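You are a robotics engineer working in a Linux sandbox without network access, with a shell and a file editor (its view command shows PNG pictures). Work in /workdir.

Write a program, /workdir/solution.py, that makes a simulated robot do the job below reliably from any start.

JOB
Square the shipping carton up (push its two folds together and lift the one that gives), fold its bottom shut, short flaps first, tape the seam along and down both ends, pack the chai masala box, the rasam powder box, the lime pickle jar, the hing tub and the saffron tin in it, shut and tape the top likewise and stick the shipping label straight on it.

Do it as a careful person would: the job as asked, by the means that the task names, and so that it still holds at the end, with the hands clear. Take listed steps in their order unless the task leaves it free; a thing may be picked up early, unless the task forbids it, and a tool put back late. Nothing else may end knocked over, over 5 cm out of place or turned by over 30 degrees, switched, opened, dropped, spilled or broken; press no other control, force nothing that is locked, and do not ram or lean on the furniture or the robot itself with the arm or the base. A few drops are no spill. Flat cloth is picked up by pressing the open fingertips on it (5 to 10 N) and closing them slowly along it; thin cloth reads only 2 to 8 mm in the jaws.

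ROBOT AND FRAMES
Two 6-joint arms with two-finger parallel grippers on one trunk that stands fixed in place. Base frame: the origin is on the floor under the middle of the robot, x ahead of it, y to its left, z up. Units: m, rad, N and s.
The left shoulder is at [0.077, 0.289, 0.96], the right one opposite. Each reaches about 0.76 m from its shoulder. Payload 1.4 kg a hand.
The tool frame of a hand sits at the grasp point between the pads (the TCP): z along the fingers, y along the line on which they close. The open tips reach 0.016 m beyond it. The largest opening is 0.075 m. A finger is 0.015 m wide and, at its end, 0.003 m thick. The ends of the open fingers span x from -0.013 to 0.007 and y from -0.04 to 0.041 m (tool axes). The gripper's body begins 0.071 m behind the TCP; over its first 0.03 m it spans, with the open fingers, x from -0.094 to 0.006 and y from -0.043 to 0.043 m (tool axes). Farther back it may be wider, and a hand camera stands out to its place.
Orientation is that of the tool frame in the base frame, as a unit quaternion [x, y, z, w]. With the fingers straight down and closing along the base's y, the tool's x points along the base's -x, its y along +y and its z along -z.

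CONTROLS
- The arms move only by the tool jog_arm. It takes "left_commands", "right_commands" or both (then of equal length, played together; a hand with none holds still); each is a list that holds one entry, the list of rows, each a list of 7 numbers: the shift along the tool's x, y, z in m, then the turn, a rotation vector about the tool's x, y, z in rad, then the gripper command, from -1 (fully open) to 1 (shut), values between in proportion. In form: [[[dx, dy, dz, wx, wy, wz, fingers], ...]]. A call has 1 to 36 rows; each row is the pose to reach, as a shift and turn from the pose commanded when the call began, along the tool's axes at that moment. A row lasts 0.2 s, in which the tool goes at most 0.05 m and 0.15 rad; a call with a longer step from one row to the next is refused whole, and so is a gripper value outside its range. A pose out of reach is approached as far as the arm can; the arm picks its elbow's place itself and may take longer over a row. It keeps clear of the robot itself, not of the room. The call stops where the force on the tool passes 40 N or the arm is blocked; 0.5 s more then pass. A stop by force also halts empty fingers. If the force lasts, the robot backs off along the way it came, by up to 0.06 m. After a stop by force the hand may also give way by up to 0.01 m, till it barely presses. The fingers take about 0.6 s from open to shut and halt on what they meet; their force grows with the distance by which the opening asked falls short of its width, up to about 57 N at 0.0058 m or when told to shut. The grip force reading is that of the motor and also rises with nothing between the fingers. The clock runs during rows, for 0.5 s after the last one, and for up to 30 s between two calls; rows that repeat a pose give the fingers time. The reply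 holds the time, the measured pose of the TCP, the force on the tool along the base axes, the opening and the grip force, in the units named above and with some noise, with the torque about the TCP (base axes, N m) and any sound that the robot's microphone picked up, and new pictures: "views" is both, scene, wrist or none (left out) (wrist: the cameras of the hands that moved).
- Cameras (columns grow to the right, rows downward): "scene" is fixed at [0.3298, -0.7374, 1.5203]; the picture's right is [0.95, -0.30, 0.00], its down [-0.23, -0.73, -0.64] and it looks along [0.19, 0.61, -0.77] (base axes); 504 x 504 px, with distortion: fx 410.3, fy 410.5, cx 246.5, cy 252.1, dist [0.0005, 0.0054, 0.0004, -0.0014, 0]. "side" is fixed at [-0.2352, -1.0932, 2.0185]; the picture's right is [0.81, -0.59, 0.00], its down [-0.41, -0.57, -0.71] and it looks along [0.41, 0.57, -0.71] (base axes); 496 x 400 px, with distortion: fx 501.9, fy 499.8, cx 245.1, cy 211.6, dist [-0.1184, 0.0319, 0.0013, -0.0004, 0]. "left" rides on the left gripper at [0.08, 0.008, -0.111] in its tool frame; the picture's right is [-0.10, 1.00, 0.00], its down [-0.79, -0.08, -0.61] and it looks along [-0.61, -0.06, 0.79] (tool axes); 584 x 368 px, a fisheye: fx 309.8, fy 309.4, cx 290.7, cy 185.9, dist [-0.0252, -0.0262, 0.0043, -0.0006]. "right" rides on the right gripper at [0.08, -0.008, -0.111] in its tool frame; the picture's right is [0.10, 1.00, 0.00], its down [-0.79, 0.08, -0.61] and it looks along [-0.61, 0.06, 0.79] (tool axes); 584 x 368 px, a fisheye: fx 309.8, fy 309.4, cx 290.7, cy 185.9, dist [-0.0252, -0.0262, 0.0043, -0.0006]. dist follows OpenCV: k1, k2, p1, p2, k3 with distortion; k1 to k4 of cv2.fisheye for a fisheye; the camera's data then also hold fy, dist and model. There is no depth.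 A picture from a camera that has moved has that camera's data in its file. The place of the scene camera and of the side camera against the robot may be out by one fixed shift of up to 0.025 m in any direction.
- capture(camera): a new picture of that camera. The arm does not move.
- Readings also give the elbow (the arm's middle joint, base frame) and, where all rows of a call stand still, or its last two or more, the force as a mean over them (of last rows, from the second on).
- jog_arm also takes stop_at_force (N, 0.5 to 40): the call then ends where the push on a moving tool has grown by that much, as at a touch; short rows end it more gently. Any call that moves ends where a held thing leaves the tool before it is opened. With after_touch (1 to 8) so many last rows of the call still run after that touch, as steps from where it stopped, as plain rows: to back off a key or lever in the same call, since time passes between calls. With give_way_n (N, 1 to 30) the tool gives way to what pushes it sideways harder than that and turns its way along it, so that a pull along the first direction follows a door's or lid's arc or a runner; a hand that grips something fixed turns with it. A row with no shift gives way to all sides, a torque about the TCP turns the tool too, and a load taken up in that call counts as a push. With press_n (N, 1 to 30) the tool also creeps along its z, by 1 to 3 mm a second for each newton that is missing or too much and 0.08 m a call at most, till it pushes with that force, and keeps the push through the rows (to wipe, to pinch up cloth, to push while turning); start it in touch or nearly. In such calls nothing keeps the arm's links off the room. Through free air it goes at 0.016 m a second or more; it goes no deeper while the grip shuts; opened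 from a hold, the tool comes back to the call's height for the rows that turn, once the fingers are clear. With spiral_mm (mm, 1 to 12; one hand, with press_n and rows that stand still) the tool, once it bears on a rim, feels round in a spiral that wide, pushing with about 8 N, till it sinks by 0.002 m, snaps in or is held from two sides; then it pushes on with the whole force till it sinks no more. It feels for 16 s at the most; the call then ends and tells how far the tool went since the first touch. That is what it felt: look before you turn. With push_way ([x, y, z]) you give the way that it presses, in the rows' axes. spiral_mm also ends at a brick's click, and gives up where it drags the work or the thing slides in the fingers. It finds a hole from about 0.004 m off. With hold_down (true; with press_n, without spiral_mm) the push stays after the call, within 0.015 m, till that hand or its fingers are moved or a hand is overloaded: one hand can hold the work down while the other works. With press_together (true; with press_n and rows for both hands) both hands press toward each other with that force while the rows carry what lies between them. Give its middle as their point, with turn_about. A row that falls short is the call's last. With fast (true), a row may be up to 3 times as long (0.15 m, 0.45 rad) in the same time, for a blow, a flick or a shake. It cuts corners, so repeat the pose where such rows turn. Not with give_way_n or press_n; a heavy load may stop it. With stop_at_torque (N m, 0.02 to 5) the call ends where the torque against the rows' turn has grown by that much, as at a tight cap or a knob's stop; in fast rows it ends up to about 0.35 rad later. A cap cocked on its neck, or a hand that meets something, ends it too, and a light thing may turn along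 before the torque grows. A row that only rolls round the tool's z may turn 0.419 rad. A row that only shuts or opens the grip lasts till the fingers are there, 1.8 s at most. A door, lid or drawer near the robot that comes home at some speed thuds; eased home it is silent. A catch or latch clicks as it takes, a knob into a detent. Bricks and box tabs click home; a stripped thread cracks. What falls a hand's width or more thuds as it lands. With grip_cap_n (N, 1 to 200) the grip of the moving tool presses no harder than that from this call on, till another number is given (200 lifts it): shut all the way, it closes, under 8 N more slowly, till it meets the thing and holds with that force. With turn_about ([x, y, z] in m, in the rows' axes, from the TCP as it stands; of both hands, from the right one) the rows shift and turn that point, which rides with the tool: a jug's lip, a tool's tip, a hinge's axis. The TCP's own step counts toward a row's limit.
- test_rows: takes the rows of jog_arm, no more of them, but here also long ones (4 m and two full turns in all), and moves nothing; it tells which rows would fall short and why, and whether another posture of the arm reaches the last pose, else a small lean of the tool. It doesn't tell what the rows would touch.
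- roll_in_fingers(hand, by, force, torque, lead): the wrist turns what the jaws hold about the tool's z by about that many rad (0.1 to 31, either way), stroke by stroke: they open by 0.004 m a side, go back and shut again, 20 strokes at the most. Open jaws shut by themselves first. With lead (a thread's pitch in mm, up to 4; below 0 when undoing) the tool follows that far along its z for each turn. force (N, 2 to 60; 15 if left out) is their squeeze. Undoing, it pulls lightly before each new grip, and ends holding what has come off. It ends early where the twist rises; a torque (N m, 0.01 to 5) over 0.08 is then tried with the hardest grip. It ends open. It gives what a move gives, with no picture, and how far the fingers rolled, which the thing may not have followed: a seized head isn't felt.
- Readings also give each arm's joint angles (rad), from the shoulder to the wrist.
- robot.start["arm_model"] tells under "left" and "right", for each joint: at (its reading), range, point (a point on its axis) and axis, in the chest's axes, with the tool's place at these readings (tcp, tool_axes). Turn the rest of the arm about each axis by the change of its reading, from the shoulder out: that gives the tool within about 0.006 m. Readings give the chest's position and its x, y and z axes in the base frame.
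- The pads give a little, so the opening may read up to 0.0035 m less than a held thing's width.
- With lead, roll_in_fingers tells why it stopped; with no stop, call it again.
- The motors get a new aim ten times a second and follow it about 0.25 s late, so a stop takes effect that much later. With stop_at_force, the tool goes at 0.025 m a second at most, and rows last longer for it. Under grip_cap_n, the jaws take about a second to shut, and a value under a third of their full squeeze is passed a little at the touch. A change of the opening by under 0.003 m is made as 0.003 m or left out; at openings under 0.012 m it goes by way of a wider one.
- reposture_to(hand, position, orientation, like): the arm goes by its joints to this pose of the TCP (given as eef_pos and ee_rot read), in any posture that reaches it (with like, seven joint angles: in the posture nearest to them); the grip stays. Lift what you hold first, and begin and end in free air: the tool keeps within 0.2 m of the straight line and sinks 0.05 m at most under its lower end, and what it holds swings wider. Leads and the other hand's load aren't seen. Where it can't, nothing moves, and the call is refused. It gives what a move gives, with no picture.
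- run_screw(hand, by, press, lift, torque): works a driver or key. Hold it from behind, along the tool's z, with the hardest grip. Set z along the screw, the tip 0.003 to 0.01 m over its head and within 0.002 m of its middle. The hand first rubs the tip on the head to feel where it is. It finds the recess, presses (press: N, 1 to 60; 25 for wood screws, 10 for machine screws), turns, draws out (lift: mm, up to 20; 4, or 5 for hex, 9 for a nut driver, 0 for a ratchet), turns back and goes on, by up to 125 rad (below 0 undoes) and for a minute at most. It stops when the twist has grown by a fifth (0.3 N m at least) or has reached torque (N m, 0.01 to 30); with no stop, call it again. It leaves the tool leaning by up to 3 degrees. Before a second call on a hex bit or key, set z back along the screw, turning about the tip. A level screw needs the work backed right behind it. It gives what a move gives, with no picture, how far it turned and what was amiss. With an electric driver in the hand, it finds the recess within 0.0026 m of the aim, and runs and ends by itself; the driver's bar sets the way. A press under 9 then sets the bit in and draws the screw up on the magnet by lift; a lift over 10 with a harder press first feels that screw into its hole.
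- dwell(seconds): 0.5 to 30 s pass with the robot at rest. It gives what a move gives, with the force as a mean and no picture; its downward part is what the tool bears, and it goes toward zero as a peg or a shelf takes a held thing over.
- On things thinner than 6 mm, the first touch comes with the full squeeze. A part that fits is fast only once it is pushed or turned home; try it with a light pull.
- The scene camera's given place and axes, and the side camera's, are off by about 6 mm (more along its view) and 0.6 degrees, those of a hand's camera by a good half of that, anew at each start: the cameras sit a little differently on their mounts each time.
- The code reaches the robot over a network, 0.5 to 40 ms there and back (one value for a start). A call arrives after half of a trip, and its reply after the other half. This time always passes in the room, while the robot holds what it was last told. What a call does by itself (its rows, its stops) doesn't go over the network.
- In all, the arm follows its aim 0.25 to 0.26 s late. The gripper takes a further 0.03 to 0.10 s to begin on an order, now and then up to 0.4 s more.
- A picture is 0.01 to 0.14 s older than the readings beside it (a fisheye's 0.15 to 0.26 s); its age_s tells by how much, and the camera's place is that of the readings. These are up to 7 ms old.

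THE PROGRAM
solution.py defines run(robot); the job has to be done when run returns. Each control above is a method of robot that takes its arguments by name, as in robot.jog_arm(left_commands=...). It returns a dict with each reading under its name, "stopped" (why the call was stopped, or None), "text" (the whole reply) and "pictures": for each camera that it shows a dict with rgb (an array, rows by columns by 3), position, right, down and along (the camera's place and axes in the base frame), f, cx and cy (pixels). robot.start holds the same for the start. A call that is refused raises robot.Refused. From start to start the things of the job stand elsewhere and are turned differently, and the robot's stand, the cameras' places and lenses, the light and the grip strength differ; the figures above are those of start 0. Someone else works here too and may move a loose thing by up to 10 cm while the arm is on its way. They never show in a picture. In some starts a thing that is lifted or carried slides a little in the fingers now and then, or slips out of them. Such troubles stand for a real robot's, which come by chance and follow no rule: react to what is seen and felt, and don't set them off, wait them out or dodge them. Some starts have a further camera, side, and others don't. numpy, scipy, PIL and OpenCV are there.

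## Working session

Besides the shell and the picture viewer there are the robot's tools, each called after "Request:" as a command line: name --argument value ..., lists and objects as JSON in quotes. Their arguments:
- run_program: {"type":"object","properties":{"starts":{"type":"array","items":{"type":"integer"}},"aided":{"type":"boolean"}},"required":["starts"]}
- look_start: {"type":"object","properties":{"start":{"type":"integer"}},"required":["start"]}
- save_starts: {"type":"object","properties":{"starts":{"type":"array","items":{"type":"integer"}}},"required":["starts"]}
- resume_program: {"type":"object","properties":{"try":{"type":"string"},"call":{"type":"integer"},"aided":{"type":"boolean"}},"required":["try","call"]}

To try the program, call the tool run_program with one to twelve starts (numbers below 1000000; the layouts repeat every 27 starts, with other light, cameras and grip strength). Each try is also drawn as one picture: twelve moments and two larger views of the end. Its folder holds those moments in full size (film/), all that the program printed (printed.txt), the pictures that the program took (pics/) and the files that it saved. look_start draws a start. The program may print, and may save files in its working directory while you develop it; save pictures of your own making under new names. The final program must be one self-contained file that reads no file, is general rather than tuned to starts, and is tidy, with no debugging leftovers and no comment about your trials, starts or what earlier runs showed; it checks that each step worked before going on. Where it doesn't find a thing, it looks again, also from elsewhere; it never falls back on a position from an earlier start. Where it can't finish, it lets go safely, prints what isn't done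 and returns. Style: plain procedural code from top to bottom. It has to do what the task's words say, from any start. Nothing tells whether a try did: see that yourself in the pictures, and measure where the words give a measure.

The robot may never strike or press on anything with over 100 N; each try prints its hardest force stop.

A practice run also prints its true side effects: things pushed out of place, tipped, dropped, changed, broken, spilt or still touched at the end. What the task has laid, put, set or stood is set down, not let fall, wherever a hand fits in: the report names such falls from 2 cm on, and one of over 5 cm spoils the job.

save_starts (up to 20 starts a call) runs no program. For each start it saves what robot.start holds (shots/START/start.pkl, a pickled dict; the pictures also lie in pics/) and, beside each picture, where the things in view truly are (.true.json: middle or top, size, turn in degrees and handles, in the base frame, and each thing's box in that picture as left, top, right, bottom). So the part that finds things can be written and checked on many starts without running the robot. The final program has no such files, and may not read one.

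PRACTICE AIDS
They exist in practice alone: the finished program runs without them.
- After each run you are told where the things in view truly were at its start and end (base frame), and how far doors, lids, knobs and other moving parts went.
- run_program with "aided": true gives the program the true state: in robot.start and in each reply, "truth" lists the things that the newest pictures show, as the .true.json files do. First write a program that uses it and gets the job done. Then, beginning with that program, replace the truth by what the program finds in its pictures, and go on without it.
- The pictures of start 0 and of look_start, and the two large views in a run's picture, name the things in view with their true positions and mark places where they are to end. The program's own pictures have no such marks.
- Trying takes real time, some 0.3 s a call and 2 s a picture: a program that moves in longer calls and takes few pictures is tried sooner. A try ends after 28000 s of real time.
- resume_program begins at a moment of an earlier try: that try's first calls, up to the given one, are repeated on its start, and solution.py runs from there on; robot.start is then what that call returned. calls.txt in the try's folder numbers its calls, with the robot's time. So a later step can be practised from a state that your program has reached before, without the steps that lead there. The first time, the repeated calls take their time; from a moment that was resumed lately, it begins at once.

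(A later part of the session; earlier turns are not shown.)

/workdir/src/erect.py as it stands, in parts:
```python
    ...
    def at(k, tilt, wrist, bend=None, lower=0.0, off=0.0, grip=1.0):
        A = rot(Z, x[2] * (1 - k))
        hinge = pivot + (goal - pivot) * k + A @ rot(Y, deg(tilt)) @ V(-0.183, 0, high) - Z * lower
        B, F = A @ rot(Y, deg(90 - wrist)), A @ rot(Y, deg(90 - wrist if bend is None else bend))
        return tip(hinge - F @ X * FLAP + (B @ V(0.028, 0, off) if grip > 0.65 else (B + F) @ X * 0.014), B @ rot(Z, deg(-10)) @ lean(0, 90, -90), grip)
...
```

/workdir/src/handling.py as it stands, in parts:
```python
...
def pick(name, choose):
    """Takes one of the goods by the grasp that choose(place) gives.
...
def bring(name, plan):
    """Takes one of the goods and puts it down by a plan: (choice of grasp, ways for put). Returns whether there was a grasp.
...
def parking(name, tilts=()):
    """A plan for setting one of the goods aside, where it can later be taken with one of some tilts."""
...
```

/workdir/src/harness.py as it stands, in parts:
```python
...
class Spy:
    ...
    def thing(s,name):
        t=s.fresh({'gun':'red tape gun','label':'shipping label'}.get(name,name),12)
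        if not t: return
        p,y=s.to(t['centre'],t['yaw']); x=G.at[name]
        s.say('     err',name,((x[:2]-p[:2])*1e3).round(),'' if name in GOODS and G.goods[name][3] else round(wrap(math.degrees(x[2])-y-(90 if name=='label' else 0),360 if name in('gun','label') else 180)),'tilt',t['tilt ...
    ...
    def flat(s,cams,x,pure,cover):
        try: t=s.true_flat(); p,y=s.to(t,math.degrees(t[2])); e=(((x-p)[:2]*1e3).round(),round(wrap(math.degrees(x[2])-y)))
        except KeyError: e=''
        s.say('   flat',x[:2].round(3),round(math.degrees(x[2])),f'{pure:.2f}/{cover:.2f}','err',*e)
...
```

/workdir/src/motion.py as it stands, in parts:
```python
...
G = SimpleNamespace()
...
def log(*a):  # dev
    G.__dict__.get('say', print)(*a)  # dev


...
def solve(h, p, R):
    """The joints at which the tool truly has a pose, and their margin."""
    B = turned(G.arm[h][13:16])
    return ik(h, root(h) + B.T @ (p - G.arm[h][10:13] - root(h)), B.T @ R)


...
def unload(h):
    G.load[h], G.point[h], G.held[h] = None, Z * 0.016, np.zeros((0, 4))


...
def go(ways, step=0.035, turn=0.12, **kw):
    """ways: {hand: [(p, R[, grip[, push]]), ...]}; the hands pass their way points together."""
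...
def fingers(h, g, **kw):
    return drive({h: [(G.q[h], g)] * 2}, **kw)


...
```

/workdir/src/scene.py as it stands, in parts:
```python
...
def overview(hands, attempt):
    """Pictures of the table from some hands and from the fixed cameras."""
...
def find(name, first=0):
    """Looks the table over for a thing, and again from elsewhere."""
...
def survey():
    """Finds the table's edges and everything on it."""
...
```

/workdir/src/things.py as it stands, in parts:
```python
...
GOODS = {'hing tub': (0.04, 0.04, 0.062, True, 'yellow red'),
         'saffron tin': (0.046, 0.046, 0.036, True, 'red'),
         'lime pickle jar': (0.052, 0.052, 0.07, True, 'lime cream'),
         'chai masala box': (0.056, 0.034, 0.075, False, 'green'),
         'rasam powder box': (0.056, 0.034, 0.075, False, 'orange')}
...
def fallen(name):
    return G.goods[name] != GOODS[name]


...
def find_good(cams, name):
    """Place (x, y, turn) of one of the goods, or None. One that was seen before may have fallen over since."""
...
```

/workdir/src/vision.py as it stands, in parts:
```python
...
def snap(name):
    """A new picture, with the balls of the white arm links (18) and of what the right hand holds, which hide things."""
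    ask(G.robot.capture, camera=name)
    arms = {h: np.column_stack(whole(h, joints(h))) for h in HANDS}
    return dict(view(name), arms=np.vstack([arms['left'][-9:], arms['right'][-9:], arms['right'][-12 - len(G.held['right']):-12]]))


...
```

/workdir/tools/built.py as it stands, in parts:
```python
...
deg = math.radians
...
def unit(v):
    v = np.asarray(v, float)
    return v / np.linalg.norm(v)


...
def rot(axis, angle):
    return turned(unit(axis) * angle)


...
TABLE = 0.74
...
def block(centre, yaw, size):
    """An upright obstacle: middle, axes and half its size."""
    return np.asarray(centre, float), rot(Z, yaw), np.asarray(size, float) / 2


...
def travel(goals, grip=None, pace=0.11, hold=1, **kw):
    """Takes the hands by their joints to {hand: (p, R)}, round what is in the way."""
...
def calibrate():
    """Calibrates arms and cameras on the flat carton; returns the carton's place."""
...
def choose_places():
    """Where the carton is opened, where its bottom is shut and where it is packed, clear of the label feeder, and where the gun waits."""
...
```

```bash
cd /workdir && cat > /tmp/expA.py <<'E'

def topple(name,k):
    choose,ways=parking(name)
    if not pick(name,choose): log('no grasp',name); return
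    way,_=ways(); p,R=way[0]
    for turn in ((60,0),(45,0),(0,60),(0,-60),(30,30))[k%3:]:
        B=rot(R[:,1],-deg(turn[0]))@rot(unit(R[:,0]*(1,1,0)),deg(turn[1]))@R
        if solve('left',p+Z*.05,B)[1]>.15: break
    travel({'left':(p+Z*.05,B)}); unload('left'); G.carried=None
    fingers('left',-1.0,grip_cap_n=200); go({'left':[(p+Z*.1,B)]})
def expA():
    G.flat = calibrate()
    G.blocks['carton'] = block((*G.flat[:2], TABLE + 0.007), G.flat[2], (0.272, 0.41, 0.014))
    survey(); choose_places()
    cams=overview(['left'],0)
    for name in GOODS: find_good(cams,name)
    k=int(G.flat[0]*1e4)
    for name in sorted(GOODS,key=lambda n:hash((k,len(n),ord(n[0]))))[:4]:
        k+=1; log('== topple',name); topple(name,k)
        try:
            find(name); G.spy.thing(name); log('   true',G.spy.T[name]['centre'],G.spy.T[name]['tilt'],'model',G.at[name],G.goods[name])
            if fallen(name):
                log('   brought',bring(name,(lambda x:None,None)),fallen(name)); snap('scene'); G.spy.thing(name)
        except Trouble as e: log('TROUBLE',e,G.spy.T[name])
E
python3 tools/build.py "last=-1,exp=expA" /tmp/expA.py
```

```text
(no output)
```

Request:
run_program --starts '[17,18,21,26]' --aided true

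```text
start 17: the program ran to its end; ended at 332 s after 234 calls; force stops 0; side effects: order pickle was dropped, not set down; order saffron was dropped, not set down; lime pickle jar was let fall 7 cm into its place; saffron tin was let fall 9 cm into its place; picture: runs/123_start17/film.png
truly, at the start (base frame, m): shipping carton middle [0.451, -0.165, 0.742], turned -67.0 degrees; chai masala box middle [0.356, 0.124, 0.777], turned -73.0 degrees; shipping carton inside top [0.41, -0.182, 0.828], turned -67.0 degrees; rasam powder box middle [0.526, 0.302, 0.777], turned 135.0 degrees; lime pickle jar middle [0.367, 0.036, 0.775], turned -138.0 degrees; hing tub middle [0.449, 0.101, 0.771], turned 145.0 degrees; saffron tin middle [0.481, 0.192, 0.758], turned -58.0 degrees; shipping label middle [0.658, 0.091, 0.815], turned -110.0 degrees; shipping carton left bottom flap middle [0.354, -0.168, 0.749], turned to 0.0 degrees (shut 90.0, open 0.0); shipping carton front bottom flap middle [0.364, -0.202, 0.742], turned to 0.0 degrees (shut 90.0, open 0.0); shipping carton left wall middle [0.437, -0.133, 0.749], turned to 2.0 degrees (shut 90.0, open 0.0); shipping carton back bottom flap middle [0.431, -0.358, 0.752], turned to 0.0 degrees (shut 90.0, open 0.0); shipping carton left top flap middle [0.52, -0.098, 0.749], turned to 0.0 degrees (shut 90.0, open 0.0); shipping carton front top flap middle [0.537, -0.128, 0.742], turned to 0.0 degrees (shut 90.0, open 0.0); shipping carton back wall middle [0.517, -0.321, 0.752], turned to 178.0 degrees (shut 90.0, open 0.0); shipping carton right bottom flap middle [0.448, -0.389, 0.745], turned to -0.0 degrees (shut 90.0, open 0.0)
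truly, at the end (base frame, m): chai masala box middle [0.356, 0.124, 0.777], turned -73.0 degrees; shipping carton inside top [0.41, -0.182, 0.828], turned -67.0 degrees; rasam powder box middle [0.56, 0.298, 0.777], turned -60.0 degrees; lime pickle jar middle [0.405, 0.27, 0.775], turned -120.0 degrees; hing tub middle [0.499, 0.239, 0.771], turned 13.0 degrees; saffron tin middle [0.531, 0.158, 0.758], turned -39.0 degrees; shipping label middle [0.658, 0.091, 0.815], turned -110.0 degrees; label feeder middle [0.682, 0.082, 0.777], turned -110.0 degrees; shipping carton back wall middle [0.517, -0.321, 0.752], turned to 178.0 degrees (shut 90.0, open 0.0); shipping carton back bottom flap middle [0.431, -0.358, 0.752], turned to 0.0 degrees (shut 90.0, open 0.0); shipping carton right wall middle [0.531, -0.354, 0.745], turned to 2.0 degrees (shut 90.0, open 0.0); shipping carton right bottom flap middle [0.448, -0.389, 0.745], turned to -0.0 degrees (shut 90.0, open 0.0); shipping carton front bottom flap middle [0.364, -0.202, 0.742], turned to 0.0 degrees (shut 90.0, open 0.0); shipping carton back top flap middle [0.604, -0.285, 0.752], turned to 0.0 degrees (shut 90.0, open 0.0); shipping carton left wall middle [0.437, -0.133, 0.749], turned to 2.0 degrees (shut 90.0, open 0.0); shipping carton left bottom flap middle [0.354, -0.168, 0.749], turned to 0.0 degrees (shut 90.0, open 0.0)
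truly, parts that move: shipping carton left bottom flap turns from 90 (shut) to 0 (open) degrees: 0 at the start, 0 to 0 on the way, 0 at the end; shipping carton front bottom flap turns from 90 (shut) to 0 (open) degrees: 0 at the start, 0 to 0 on the way, 0 at the end; shipping carton left wall turns from 90 (shut) to 0 (open) degrees: 2 at the start, 2 to 2 on the way, 2 at the end; shipping carton back bottom flap turns from 90 (shut) to 0 (open) degrees: 0 at the start, 0 to 0 on the way, 0 at the end; shipping carton left top flap turns from 90 (shut) to 0 (open) degrees: 0 at the start, 0 to 0 on the way, 0 at the end; shipping carton front top flap turns from 90 (shut) to 0 (open) degrees: 0 at the start, 0 to 0 on the way, 0 at the end; shipping carton back wall turns from 90 (shut) to 0 (open) degrees: 178 at the start, 178 to 178 on the way, 178 at the end; shipping carton right bottom flap turns from 90 (shut) to 0 (open) degrees: -0 at the start, -0 to -0 on the way, -0 at the end

start 18: the program ran to its end; ended at 328 s after 230 calls; force stops 0; side effects: order chai was dropped, not set down; order pickle was dropped, not set down; order hing was dropped, not set down; order saffron was dropped, not set down; chai masala box was let fall 10 cm into its place; lime pickle jar was let fall 8 cm into its place; picture: runs/123_start18/film.png
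truly, at the start (base frame, m): chai masala box middle [0.392, 0.247, 0.777], turned 151.0 degrees; shipping carton inside top [0.483, -0.155, 0.828], turned -90.0 degrees; rasam powder box middle [0.392, 0.019, 0.777], turned 162.0 degrees; lime pickle jar middle [0.472, 0.004, 0.775], turned 107.0 degrees; hing tub middle [0.582, 0.17, 0.771], turned -5.0 degrees; saffron tin middle [0.402, 0.167, 0.758], turned 94.0 degrees; shipping label middle [0.653, 0.09, 0.815], turned -90.0 degrees; shipping carton left bottom flap middle [0.438, -0.12, 0.749], turned to 0.0 degrees (shut 90.0, open 0.0); shipping carton front bottom flap middle [0.434, -0.155, 0.742], turned to 0.0 degrees (shut 90.0, open 0.0); shipping carton left wall middle [0.528, -0.12, 0.749], turned to 2.0 degrees (shut 90.0, open 0.0); shipping carton back bottom flap middle [0.434, -0.325, 0.752], turned to 0.0 degrees (shut 90.0, open 0.0); shipping carton right bottom flap middle [0.438, -0.36, 0.745], turned to -0.0 degrees (shut 90.0, open 0.0); shipping carton back wall middle [0.528, -0.325, 0.752], turned to 178.0 degrees (shut 90.0, open 0.0); shipping carton left top flap middle [0.618, -0.12, 0.749], turned to 0.0 degrees (shut 90.0, open 0.0); shipping carton front top flap middle [0.622, -0.155, 0.742], turned to 0.0 degrees (shut 90.0, open 0.0); shipping carton right wall middle [0.528, -0.36, 0.745], turned to 2.0 degrees (shut 90.0, open 0.0)
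truly, at the end (base frame, m): shipping carton middle [0.528, -0.155, 0.742], turned -90.0 degrees; chai masala box middle [0.423, 0.206, 0.777], turned -43.0 degrees; shipping carton inside top [0.483, -0.155, 0.828], turned -90.0 degrees; rasam powder box middle [0.39, 0.017, 0.777], turned 158.0 degrees; lime pickle jar middle [0.514, 0.294, 0.775], turned -45.0 degrees; hing tub middle [0.534, 0.173, 0.771], turned 173.0 degrees; saffron tin middle [0.447, 0.03, 0.758], turned -179.0 degrees; shipping label middle [0.653, 0.09, 0.815], turned -90.0 degrees; label feeder middle [0.679, 0.09, 0.777], turned -90.0 degrees; shipping carton back bottom flap middle [0.434, -0.325, 0.752], turned to 0.0 degrees (shut 90.0, open 0.0); shipping carton back wall middle [0.528, -0.325, 0.752], turned to 178.0 degrees (shut 90.0, open 0.0); shipping carton right bottom flap middle [0.438, -0.36, 0.745], turned to -0.0 degrees (shut 90.0, open 0.0); shipping carton right wall middle [0.528, -0.36, 0.745], turned to 2.0 degrees (shut 90.0, open 0.0); shipping carton front bottom flap middle [0.434, -0.155, 0.742], turned to 0.0 degrees (shut 90.0, open 0.0); shipping carton left bottom flap middle [0.438, -0.12, 0.749], turned to 0.0 degrees (shut 90.0, open 0.0); shipping carton left wall middle [0.528, -0.12, 0.749], turned to 2.0 degrees (shut 90.0, open 0.0)
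truly, parts that move: shipping carton left bottom flap turns from 90 (shut) to 0 (open) degrees: 0 at the start, 0 to 0 on the way, 0 at the end; shipping carton front bottom flap turns from 90 (shut) to 0 (open) degrees: 0 at the start, 0 to 0 on the way, 0 at the end; shipping carton left wall turns from 90 (shut) to 0 (open) degrees: 2 at the start, 2 to 2 on the way, 2 at the end; shipping carton back bottom flap turns from 90 (shut) to 0 (open) degrees: 0 at the start, 0 to 0 on the way, 0 at the end; shipping carton right bottom flap turns from 90 (shut) to 0 (open) degrees: -0 at the start, -0 to -0 on the way, -0 at the end; shipping carton back wall turns from 90 (shut) to 0 (open) degrees: 178 at the start, 178 to 178 on the way, 178 at the end; shipping carton left top flap turns from 90 (shut) to 0 (open) degrees: 0 at the start, 0 to 0 on the way, 0 at the end; shipping carton front top flap turns from 90 (shut) to 0 (open) degrees: 0 at the start, 0 to 0 on the way, 0 at the end

start 21: the program ran to its end; ended at 400 s after 282 calls; force stops 0; side effects: order chai was dropped, not set down; order rasam was dropped, not set down; order pickle was dropped, not set down; order hing was dropped, not set down; chai masala box was let fall 9 cm into its place; rasam powder box was let fall 9 cm into its place; picture: runs/123_start21/film.png
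truly, at the start (base frame, m): chai masala box middle [0.42, 0.239, 0.777], turned -142.0 degrees; shipping carton inside top [0.444, -0.131, 0.828], turned -90.0 degrees; rasam powder box middle [0.532, 0.168, 0.777], turned 91.0 degrees; lime pickle jar middle [0.463, 0.068, 0.775], turned -95.0 degrees; hing tub middle [0.346, 0.077, 0.771], turned 24.0 degrees; saffron tin middle [0.567, 0.357, 0.758], turned -31.0 degrees; shipping label middle [0.651, 0.138, 0.815], turned -93.0 degrees; shipping carton left bottom flap middle [0.399, -0.095, 0.749], turned to 0.0 degrees (shut 90.0, open 0.0); shipping carton front bottom flap middle [0.395, -0.13, 0.742], turned to 0.0 degrees (shut 90.0, open 0.0); shipping carton back bottom flap middle [0.394, -0.3, 0.752], turned to 0.0 degrees (shut 90.0, open 0.0); shipping carton left wall middle [0.489, -0.096, 0.749], turned to 2.0 degrees (shut 90.0, open 0.0); shipping carton right bottom flap middle [0.398, -0.335, 0.745], turned to -0.0 degrees (shut 90.0, open 0.0); shipping carton back wall middle [0.488, -0.301, 0.752], turned to 178.0 degrees (shut 90.0, open 0.0); shipping carton right wall middle [0.488, -0.336, 0.745], turned to 2.0 degrees (shut 90.0, open 0.0); shipping carton left top flap middle [0.579, -0.096, 0.749], turned to 0.0 degrees (shut 90.0, open 0.0); shipping carton front top flap middle [0.583, -0.131, 0.742], turned to 0.0 degrees (shut 90.0, open 0.0)
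truly, at the end (base frame, m): shipping carton middle [0.489, -0.131, 0.742], turned -90.0 degrees; chai masala box middle [0.438, 0.226, 0.777], turned -11.0 degrees; shipping carton inside top [0.444, -0.131, 0.828], turned -90.0 degrees; rasam powder box middle [0.336, 0.14, 0.777], turned 119.0 degrees; lime pickle jar middle [0.525, 0.124, 0.775], turned 95.0 degrees; hing tub middle [0.396, 0.349, 0.771], turned -123.0 degrees; saffron tin middle [0.567, 0.357, 0.758], turned -31.0 degrees; shipping label middle [0.651, 0.138, 0.815], turned -93.0 degrees; label feeder middle [0.677, 0.137, 0.777], turned -93.0 degrees; shipping carton left wall middle [0.489, -0.096, 0.749], turned to 2.0 degrees (shut 90.0, open 0.0); shipping carton left top flap middle [0.579, -0.096, 0.749], turned to 0.0 degrees (shut 90.0, open 0.0); shipping carton left bottom flap middle [0.399, -0.095, 0.749], turned to 0.0 degrees (shut 90.0, open 0.0); shipping carton back wall middle [0.488, -0.301, 0.752], turned to 178.0 degrees (shut 90.0, open 0.0); shipping carton back bottom flap middle [0.394, -0.3, 0.752], turned to 0.0 degrees (shut 90.0, open 0.0); shipping carton front top flap middle [0.583, -0.131, 0.742], turned to 0.0 degrees (shut 90.0, open 0.0); shipping carton right wall middle [0.488, -0.336, 0.745], turned to 2.0 degrees (shut 90.0, open 0.0)
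truly, parts that move: shipping carton left bottom flap turns from 90 (shut) to 0 (open) degrees: 0 at the start, 0 to 0 on the way, 0 at the end; shipping carton front bottom flap turns from 90 (shut) to 0 (open) degrees: 0 at the start, 0 to 0 on the way, 0 at the end; shipping carton back bottom flap turns from 90 (shut) to 0 (open) degrees: 0 at the start, 0 to 0 on the way, 0 at the end; shipping carton left wall turns from 90 (shut) to 0 (open) degrees: 2 at the start, 2 to 2 on the way, 2 at the end; shipping carton right bottom flap turns from 90 (shut) to 0 (open) degrees: -0 at the start, -0 to -0 on the way, -0 at the end; shipping carton back wall turns from 90 (shut) to 0 (open) degrees: 178 at the start, 178 to 178 on the way, 178 at the end; shipping carton right wall turns from 90 (shut) to 0 (open) degrees: 2 at the start, 2 to 2 on the way, 2 at the end; shipping carton left top flap turns from 90 (shut) to 0 (open) degrees: 0 at the start, 0 to 0 on the way, 0 at the end

start 26: the program ran to its end; ended at 403 s after 276 calls; force stops 0; side effects: order chai was dropped, not set down; order rasam was dropped, not set down; order pickle was dropped, not set down; order hing was dropped, not set down; chai masala box was let fall 9 cm into its place; rasam powder box was let fall 9 cm into its place; picture: runs/123_start26/film.png
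truly, at the start (base frame, m): chai masala box middle [0.434, 0.143, 0.777], turned 140.0 degrees; shipping carton inside top [0.478, -0.163, 0.828], turned -76.0 degrees; rasam powder box middle [0.557, 0.305, 0.777], turned -79.0 degrees; lime pickle jar middle [0.482, 0.296, 0.775], turned 158.0 degrees; hing tub middle [0.522, 0.029, 0.771], turned 75.0 degrees; saffron tin middle [0.634, 0.293, 0.758], turned 16.0 degrees; shipping label middle [0.679, 0.086, 0.815], turned -109.0 degrees; shipping carton left bottom flap middle [0.426, -0.139, 0.749], turned to 0.0 degrees (shut 90.0, open 0.0); shipping carton front bottom flap middle [0.43, -0.174, 0.742], turned to 0.0 degrees (shut 90.0, open 0.0); shipping carton left wall middle [0.513, -0.118, 0.749], turned to 2.0 degrees (shut 90.0, open 0.0); shipping carton back bottom flap middle [0.47, -0.34, 0.752], turned to 0.0 degrees (shut 90.0, open 0.0); shipping carton right bottom flap middle [0.482, -0.373, 0.745], turned to -0.0 degrees (shut 90.0, open 0.0); shipping carton left top flap middle [0.601, -0.097, 0.749], turned to 0.0 degrees (shut 90.0, open 0.0); shipping carton back wall middle [0.561, -0.317, 0.752], turned to 178.0 degrees (shut 90.0, open 0.0); shipping carton front top flap middle [0.613, -0.13, 0.742], turned to 0.0 degrees (shut 90.0, open 0.0); shipping carton right wall middle [0.57, -0.352, 0.745], turned to 2.0 degrees (shut 90.0, open 0.0)
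truly, at the end (base frame, m): shipping carton middle [0.522, -0.152, 0.742], turned -76.0 degrees; chai masala box middle [0.452, 0.139, 0.777], turned -20.0 degrees; shipping carton inside top [0.478, -0.163, 0.828], turned -76.0 degrees; rasam powder box middle [0.396, 0.257, 0.777], turned 83.0 degrees; lime pickle jar middle [0.51, 0.277, 0.775], turned -73.0 degrees; hing tub middle [0.569, 0.177, 0.771], turned -93.0 degrees; saffron tin middle [0.634, 0.293, 0.758], turned 16.0 degrees; shipping label middle [0.679, 0.086, 0.815], turned -109.0 degrees; shipping carton back bottom flap middle [0.47, -0.34, 0.752], turned to 0.0 degrees (shut 90.0, open 0.0); shipping carton back wall middle [0.561, -0.317, 0.752], turned to 178.0 degrees (shut 90.0, open 0.0); shipping carton right bottom flap middle [0.482, -0.373, 0.745], turned to -0.0 degrees (shut 90.0, open 0.0); shipping carton front bottom flap middle [0.43, -0.174, 0.742], turned to 0.0 degrees (shut 90.0, open 0.0); label feeder middle [0.704, 0.077, 0.777], turned -109.0 degrees; shipping carton left bottom flap middle [0.426, -0.139, 0.749], turned to 0.0 degrees (shut 90.0, open 0.0); shipping carton right wall middle [0.57, -0.352, 0.745], turned to 2.0 degrees (shut 90.0, open 0.0); shipping carton left wall middle [0.513, -0.118, 0.749], turned to 2.0 degrees (shut 90.0, open 0.0)
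truly, parts that move: shipping carton left bottom flap turns from 90 (shut) to 0 (open) degrees: 0 at the start, 0 to 0 on the way, 0 at the end; shipping carton front bottom flap turns from 90 (shut) to 0 (open) degrees: 0 at the start, 0 to 0 on the way, 0 at the end; shipping carton left wall turns from 90 (shut) to 0 (open) degrees: 2 at the start, 2 to 2 on the way, 2 at the end; shipping carton back bottom flap turns from 90 (shut) to 0 (open) degrees: 0 at the start, 0 to 0 on the way, 0 at the end; shipping carton right bottom flap turns from 90 (shut) to 0 (open) degrees: -0 at the start, -0 to -0 on the way, -0 at the end; shipping carton left top flap turns from 90 (shut) to 0 (open) degrees: 0 at the start, 0 to 0 on the way, 0 at the end; shipping carton back wall turns from 90 (shut) to 0 (open) degrees: 178 at the start, 178 to 178 on the way, 178 at the end; shipping carton front top flap turns from 90 (shut) to 0 (open) degrees: 0 at the start, 0 to 0 on the way, 0 at the end
```

```bash
cd /workdir; for s in 17 18 21 26; do echo "-- $s"; grep -E "attitudes|topple|true|brought|righting|TROUBLE|CRASH|stopped|route|put |gripped|Error" runs/123_start$s/log.txt | cut -c1-190; done
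```

```text
-- 17
[35 72s]    attitudes [(4411, 0.062), (1864, 0.04)]
[35 72s]    attitudes [(3751, 0.036), (2886, 0.046)]
[35 72s]    attitudes [(3785, 0.07), (2020, 0.052)]
[35 72s]    attitudes [(6889, 0.075), (4927, 0.056), (4166, 0.034)]
[35 72s]    attitudes [(2699, 0.075), (1846, 0.056), (1077, 0.034)]
[35 72s] == topple lime pickle jar
[44 85s]    gripped lime pickle jar 0.0515 0.052
[55 101s]    attitudes [(1639, 0.07), (3032, 0.052)]
[55 101s]    true [0.371, 0.281, 0.766] 90 model [0.3637 0.2812 3.094 ] (0.07, 0.052, 0.052, False, 'lime cream')
[55 101s]    righting lime pickle jar None
[66 114s]    gripped lime pickle jar 0.0517 0.052
[73 122s]    put lime pickle jar 0.0517 [-1. -1.  0.] 0
[75 124s]    righting lime pickle jar (np.float64(0.0031091016729381613), -37.328995714822696, -26, 0.052)
[84 134s]    gripped lime pickle jar 0.0515 0.052
[92 147s]    put lime pickle jar 0.0515 [ 1. -2.  4.] 0
[94 149s]    brought False False
[95 149s] == topple rasam powder box
[104 161s]    gripped rasam powder box 0.0332 0.034
[115 177s]    attitudes [(-624, 0.075), (1363, 0.056), (2816, 0.034)]
[115 177s]    true [0.545, 0.227, 0.757] 90 model [0.5415 0.2283 0.4916] (0.075, 0.056, 0.034, False, 'orange')
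[115 177s]    righting rasam powder box None
[126 190s]    gripped rasam powder box 0.0548 0.056
[134 199s]    put rasam powder box 0.0548 [3. 1. 5.] 0
[136 202s]    righting rasam powder box (np.float64(0.004954457414623366), 240.0, -26, 0.056)
[147 217s]    gripped rasam powder box 0.0548 0.056
[152 228s]    put rasam powder box 0.0548 [1. 1. 3.] 0
[154 230s]    brought False False
[155 230s] == topple saffron tin
[166 243s]    gripped saffron tin 0.0447 0.046
[177 258s]    attitudes [(3112, 0.036), (2428, 0.046)]
[177 258s]    true [0.531, 0.158, 0.758] 0 model [0.5263 0.1586 0.    ] (0.046, 0.046, 0.036, True, 'red')
[177 258s] == topple hing tub
[187 269s]    gripped hing tub 0.0389 0.04
[198 288s]    attitudes [(2232, 0.062), (4415, 0.04)]
[198 288s]    true [0.412, 0.185, 0.76] 90 model [0.4071 0.1853 2.8123] (0.062, 0.04, 0.04, False, 'yellow red')
[198 288s]    righting hing tub None
[208 299s]    gripped hing tub 0.0392 0.04
[215 308s]    put hing tub 0.0392 [-2.  2.  2.] 0
[217 310s]    righting hing tub (np.float64(0.001436258487976524), -77.92380782147222, -26, 0.04)
[225 318s]    gripped hing tub 0.0392 0.04
[231 329s]    put hing tub 0.0392 [0. 1. 2.] 0
[233 331s]    brought False False
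-- 18
[35 69s]    attitudes [(3299, 0.062), (1712, 0.04)]
[35 69s]    attitudes [(4579, 0.036), (3626, 0.046)]
[35 69s]    attitudes [(1812, 0.07), (598, 0.052)]
[35 69s]    attitudes [(5951, 0.075), (3615, 0.056), (3885, 0.034)]
[35 69s]    attitudes [(4557, 0.075), (2840, 0.056), (1604, 0.034)]
[35 69s] == topple lime pickle jar
[45 84s]    gripped lime pickle jar 0.0512 0.052
[56 100s]    attitudes [(1727, 0.07), (2408, 0.052)]
[56 100s]    true [0.488, 0.297, 0.766] 90 model [ 0.4786  0.2975 -0.0075] (0.07, 0.052, 0.052, False, 'lime cream')
[56 100s]    righting lime pickle jar None
[65 110s]    gripped lime pickle jar 0.0512 0.052
[74 120s]    put lime pickle jar 0.0512 [3. 0. 0.] 0
[76 123s]    righting lime pickle jar (np.float64(0.0072059531356412215), 237.5158406371973, -26, 0.052)
[84 135s]    gripped lime pickle jar 0.0514 0.052
[92 148s]    put lime pickle jar 0.0512 [ 3. -1.  7.] 0
[94 150s]    brought False False
[95 150s] == topple saffron tin
[104 162s]    gripped saffron tin 0.0446 0.046
[115 177s]    attitudes [(3028, 0.036), (2440, 0.046)]
[115 177s]    true [0.447, 0.03, 0.758] 180 model [0.4444 0.0319 0.    ] (0.046, 0.046, 0.036, True, 'red')
[115 177s] == topple chai masala box
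[124 187s]    gripped chai masala box 0.0332 0.034
[135 202s]    attitudes [(5071, 0.075), (6615, 0.056), (5897, 0.034)]
[135 202s]    true [0.399, 0.219, 0.768] 90 model [ 0.3947  0.2204 -0.3184] (0.075, 0.034, 0.056, False, 'green')
[135 202s]    righting chai masala box None
[144 212s]    gripped chai masala box 0.033 0.034
[152 221s]    put chai masala box 0.033 [-2. -0.  2.] 0
[154 224s]    righting chai masala box (np.float64(0.016846612281250766), 106.79694666735094, -26, 0.034)
[162 237s]    gripped chai masala box 0.0332 0.034
[169 248s]    put chai masala box 0.0332 [ 2. -1.  2.] 0
[171 251s]    brought False False
[172 251s] == topple hing tub
[181 261s]    gripped hing tub 0.039 0.04
[192 278s]    attitudes [(1447, 0.062), (3062, 0.04)]
[192 278s]    true [0.51, 0.179, 0.76] 90 model [ 0.5055  0.1818 -0.2432] (0.062, 0.04, 0.04, False, 'yellow red')
[192 278s]    righting hing tub None
[201 288s]    gripped hing tub 0.0392 0.04
[209 298s]    put hing tub 0.0392 [ 3. -1.  1.] 0
[211 301s]    righting hing tub (np.float64(0.0040181838824632785), 225.40948675012157, -26, 0.04)
[220 314s]    gripped hing tub 0.0392 0.04
[227 326s]    put hing tub 0.0392 [ 3. -0.  3.] 0
[229 328s]    brought False False
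-- 21
[35 71s]    attitudes [(3437, 0.062), (1549, 0.04)]
[35 71s]    attitudes [(1716, 0.036), (1421, 0.046)]
[35 71s]    attitudes [(3028, 0.07)]
[35 71s]    attitudes [(6347, 0.075), (4029, 0.056), (3022, 0.034)]
[35 71s]    attitudes [(5886, 0.075), (3811, 0.056), (2854, 0.034)]
[35 71s] == topple hing tub
[45 84s]    gripped hing tub 0.039 0.04
[56 101s]    attitudes [(1001, 0.062), (2228, 0.04)]
[56 101s]    true [0.371, 0.344, 0.76] 90 model [0.3745 0.3334 0.1048] (0.062, 0.04, 0.04, False, 'yellow red')
[56 101s]    righting hing tub None
[65 112s]    gripped hing tub 0.039 0.04
[70 118s]    put hing tub 0.039 [1. 0. 3.] 0
[72 121s]    righting hing tub (np.float64(0.0058830573197947555), 247.3289957148227, -38, 0.04)
[81 134s]    gripped hing tub 0.039 0.04
[86 146s]    put hing tub 0.039 [2. 1. 3.] 0
[88 148s]    brought False False
[89 148s] == topple chai masala box
[98 158s]    gripped chai masala box 0.0333 0.034
[109 174s]    attitudes [(5595, 0.075), (6824, 0.056), (5728, 0.034)]
[109 174s]    true [0.421, 0.229, 0.768] 90 model [0.4244 0.2212 2.9567] (0.075, 0.034, 0.056, False, 'green')
[109 174s]    righting chai masala box None
[118 185s]    gripped chai masala box 0.0331 0.034
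[125 194s]    put chai masala box 0.0331 [1. 1. 0.] 0
[127 196s]    righting chai masala box (np.float64(0.022352905229596078), -132.16856462849225, -38, 0.034)
[135 209s]    gripped chai masala box 0.0331 0.034
[141 221s]    put chai masala box 0.0331 [ 3. -2.  4.] 0
[143 224s]    brought False False
[144 224s] == topple rasam powder box
[154 236s]    gripped rasam powder box 0.0331 0.034
[165 252s]    attitudes [(5945, 0.075), (6368, 0.056), (4768, 0.034)]
[165 252s]    true [0.372, 0.089, 0.768] 90 model [0.3735 0.0811 2.9519] (0.075, 0.034, 0.056, False, 'orange')
[165 252s]    righting rasam powder box None
[174 264s]    gripped rasam powder box 0.0331 0.034
[182 272s]    put rasam powder box 0.0331 [ 5. -1. 10.] 0
[184 274s]    righting rasam powder box (np.float64(0.00046590970008632217), -0.5578531681162247, -26, 0.034)
[195 286s]    gripped rasam powder box 0.0331 0.034
[203 298s]    put rasam powder box 0.0331 [ 4. -3.  6.] 0
[205 301s]    brought False False
[206 301s] == topple lime pickle jar
[220 317s]    attitudes [(5074, 0.07), (2646, 0.052)]
[231 329s]    gripped lime pickle jar 0.0514 0.052
[242 347s]    attitudes [(2782, 0.07), (4163, 0.052)]
[242 347s]    true [0.494, 0.136, 0.766] 90 model [0.4932 0.128  2.7637] (0.07, 0.052, 0.052, False, 'lime cream')
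[242 347s]    righting lime pickle jar None
[251 357s]    gripped lime pickle jar 0.0515 0.052
[258 366s]    put lime pickle jar 0.0515 [-1.  1.  1.] 0
[260 368s]    righting lime pickle jar (np.float64(0.011792425505492019), -141.75758863102374, -38, 0.052)
[271 384s]    gripped lime pickle jar 0.0514 0.052
[279 397s]    put lime pickle jar 0.0512 [ 7. -2.  9.] 0
[281 400s]    brought False False
-- 26
[35 71s]    attitudes [(3785, 0.062), (1904, 0.04)]
[35 71s]    attitudes [(2320, 0.036), (1785, 0.046)]
[35 71s]    attitudes [(2377, 0.07), (2040, 0.052)]
[35 71s]    attitudes [(5478, 0.075), (3110, 0.056), (1941, 0.034)]
[35 71s]    attitudes [(4189, 0.075), (3061, 0.056), (2889, 0.034)]
[35 71s] == topple hing tub
[46 86s]    gripped hing tub 0.0389 0.04
[57 105s]    attitudes [(1064, 0.062), (2481, 0.04)]
[57 105s]    true [0.541, 0.183, 0.76] 90 model [ 0.5425  0.1818 -0.2391] (0.062, 0.04, 0.04, False, 'yellow red')
[57 105s]    righting hing tub None
[64 114s]    gripped hing tub 0.0391 0.04
[71 124s]    put hing tub 0.0391 [-0. -0.  1.] 0
[73 126s]    righting hing tub (0.022600791484536687, 232.94048946803684, -38, 0.04)
[82 140s]    gripped hing tub 0.0391 0.04
[89 153s]    put hing tub 0.0391 [ 2. -1.  3.] 0
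[91 155s]    brought False False
[92 155s] == topple rasam powder box
[101 164s]    gripped rasam powder box 0.0547 0.056
[112 182s]    attitudes [(2242, 0.075), (2411, 0.056), (3834, 0.034)]
[112 182s]    true [0.36, 0.285, 0.757] 90 model [0.3616 0.2836 0.0328] (0.075, 0.056, 0.034, False, 'orange')
[112 182s]    righting rasam powder box None
[124 196s]    attitudes [(2032, 0.075), (2262, 0.056), (3812, 0.034)]
[132 207s]    gripped rasam powder box 0.0547 0.056
[137 214s]    put rasam powder box 0.0547 [ 0. -1.  2.] 0
[139 216s]    righting rasam powder box (np.float64(0.02228065576756209), 232.94048946803684, -38, 0.056)
[148 229s]    gripped rasam powder box 0.0547 0.056
[153 241s]    put rasam powder box 0.0547 [ 6. -1.  6.] 0
[155 244s]    brought False False
[156 244s] == topple chai masala box
[167 255s]    gripped chai masala box 0.0332 0.034
[178 270s]    attitudes [(5111, 0.075), (6187, 0.056), (4379, 0.034)]
[178 270s]    true [0.37, 0.149, 0.768] 90 model [ 0.3722  0.1499 -0.5264] (0.075, 0.034, 0.056, False, 'green')
[178 270s]    righting chai masala box None
[185 279s]    gripped chai masala box 0.034 0.034
[192 288s]    put chai masala box 0.0332 [6. 5. 7.] 0
[194 291s]    righting chai masala box (np.float64(0.018092197430248296), 217.32704409280944, -44, 0.034)
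[204 305s]    gripped chai masala box 0.0332 0.034
[210 318s]    put chai masala box 0.0332 [ 4. -0.  2.] 0
[212 320s]    brought False False
[213 320s] == topple lime pickle jar
[224 331s]    gripped lime pickle jar 0.0513 0.052
[235 350s]    attitudes [(1646, 0.07), (2427, 0.052)]
[235 350s]    true [0.476, 0.282, 0.766] 90 model [ 0.4737  0.2816 -0.0515] (0.07, 0.052, 0.052, False, 'lime cream')
[235 350s]    righting lime pickle jar None
[244 360s]    gripped lime pickle jar 0.0512 0.052
[253 371s]    put lime pickle jar 0.0512 [ 0. -1.  4.] 0
[255 373s]    righting lime pickle jar (np.float64(0.006058213812037791), 240.0, -26, 0.052)
[265 388s]    gripped lime pickle jar 0.0513 0.052
[273 400s]    put lime pickle jar 0.0513 [ 5. -0.  4.] 0
[275 403s]    brought False False
```

```bash
cd /workdir; ls; ls bak | tail -8; cp -r src bak/src_124; wc src/*
```

```text
__pycache__
bak
cmd
data
dev
exp
exp1.py
joints.log
old
pics
runs
shots
solution.py
src
start0
tools
v
src_098
src_100
src_101
src_103
src_104
src_112
src_119
src_122
      0       0       0 src/__pycache__
     83     563    3936 src/calib.py
    155    1198    7673 src/carton.py
    243    1840   12744 src/erect.py
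    175    1188    8572 src/fold.py
    116     698    4094 src/geo.py
    403    2549   17939 src/handling.py
     97     552    7215 src/harness.py
      9     129     680 src/head.txt
     97     494    3961 src/job.py
    341    1974   13533 src/motion.py
    163    1128    8312 src/pack.py
     77     508    3544 src/scene.py
    257    1745   12417 src/seal.py
    139    1021    6435 src/space.py
    274    2311   14787 src/things.py
    230    1645   11063 src/vision.py
   2859   19543  136905 total
```

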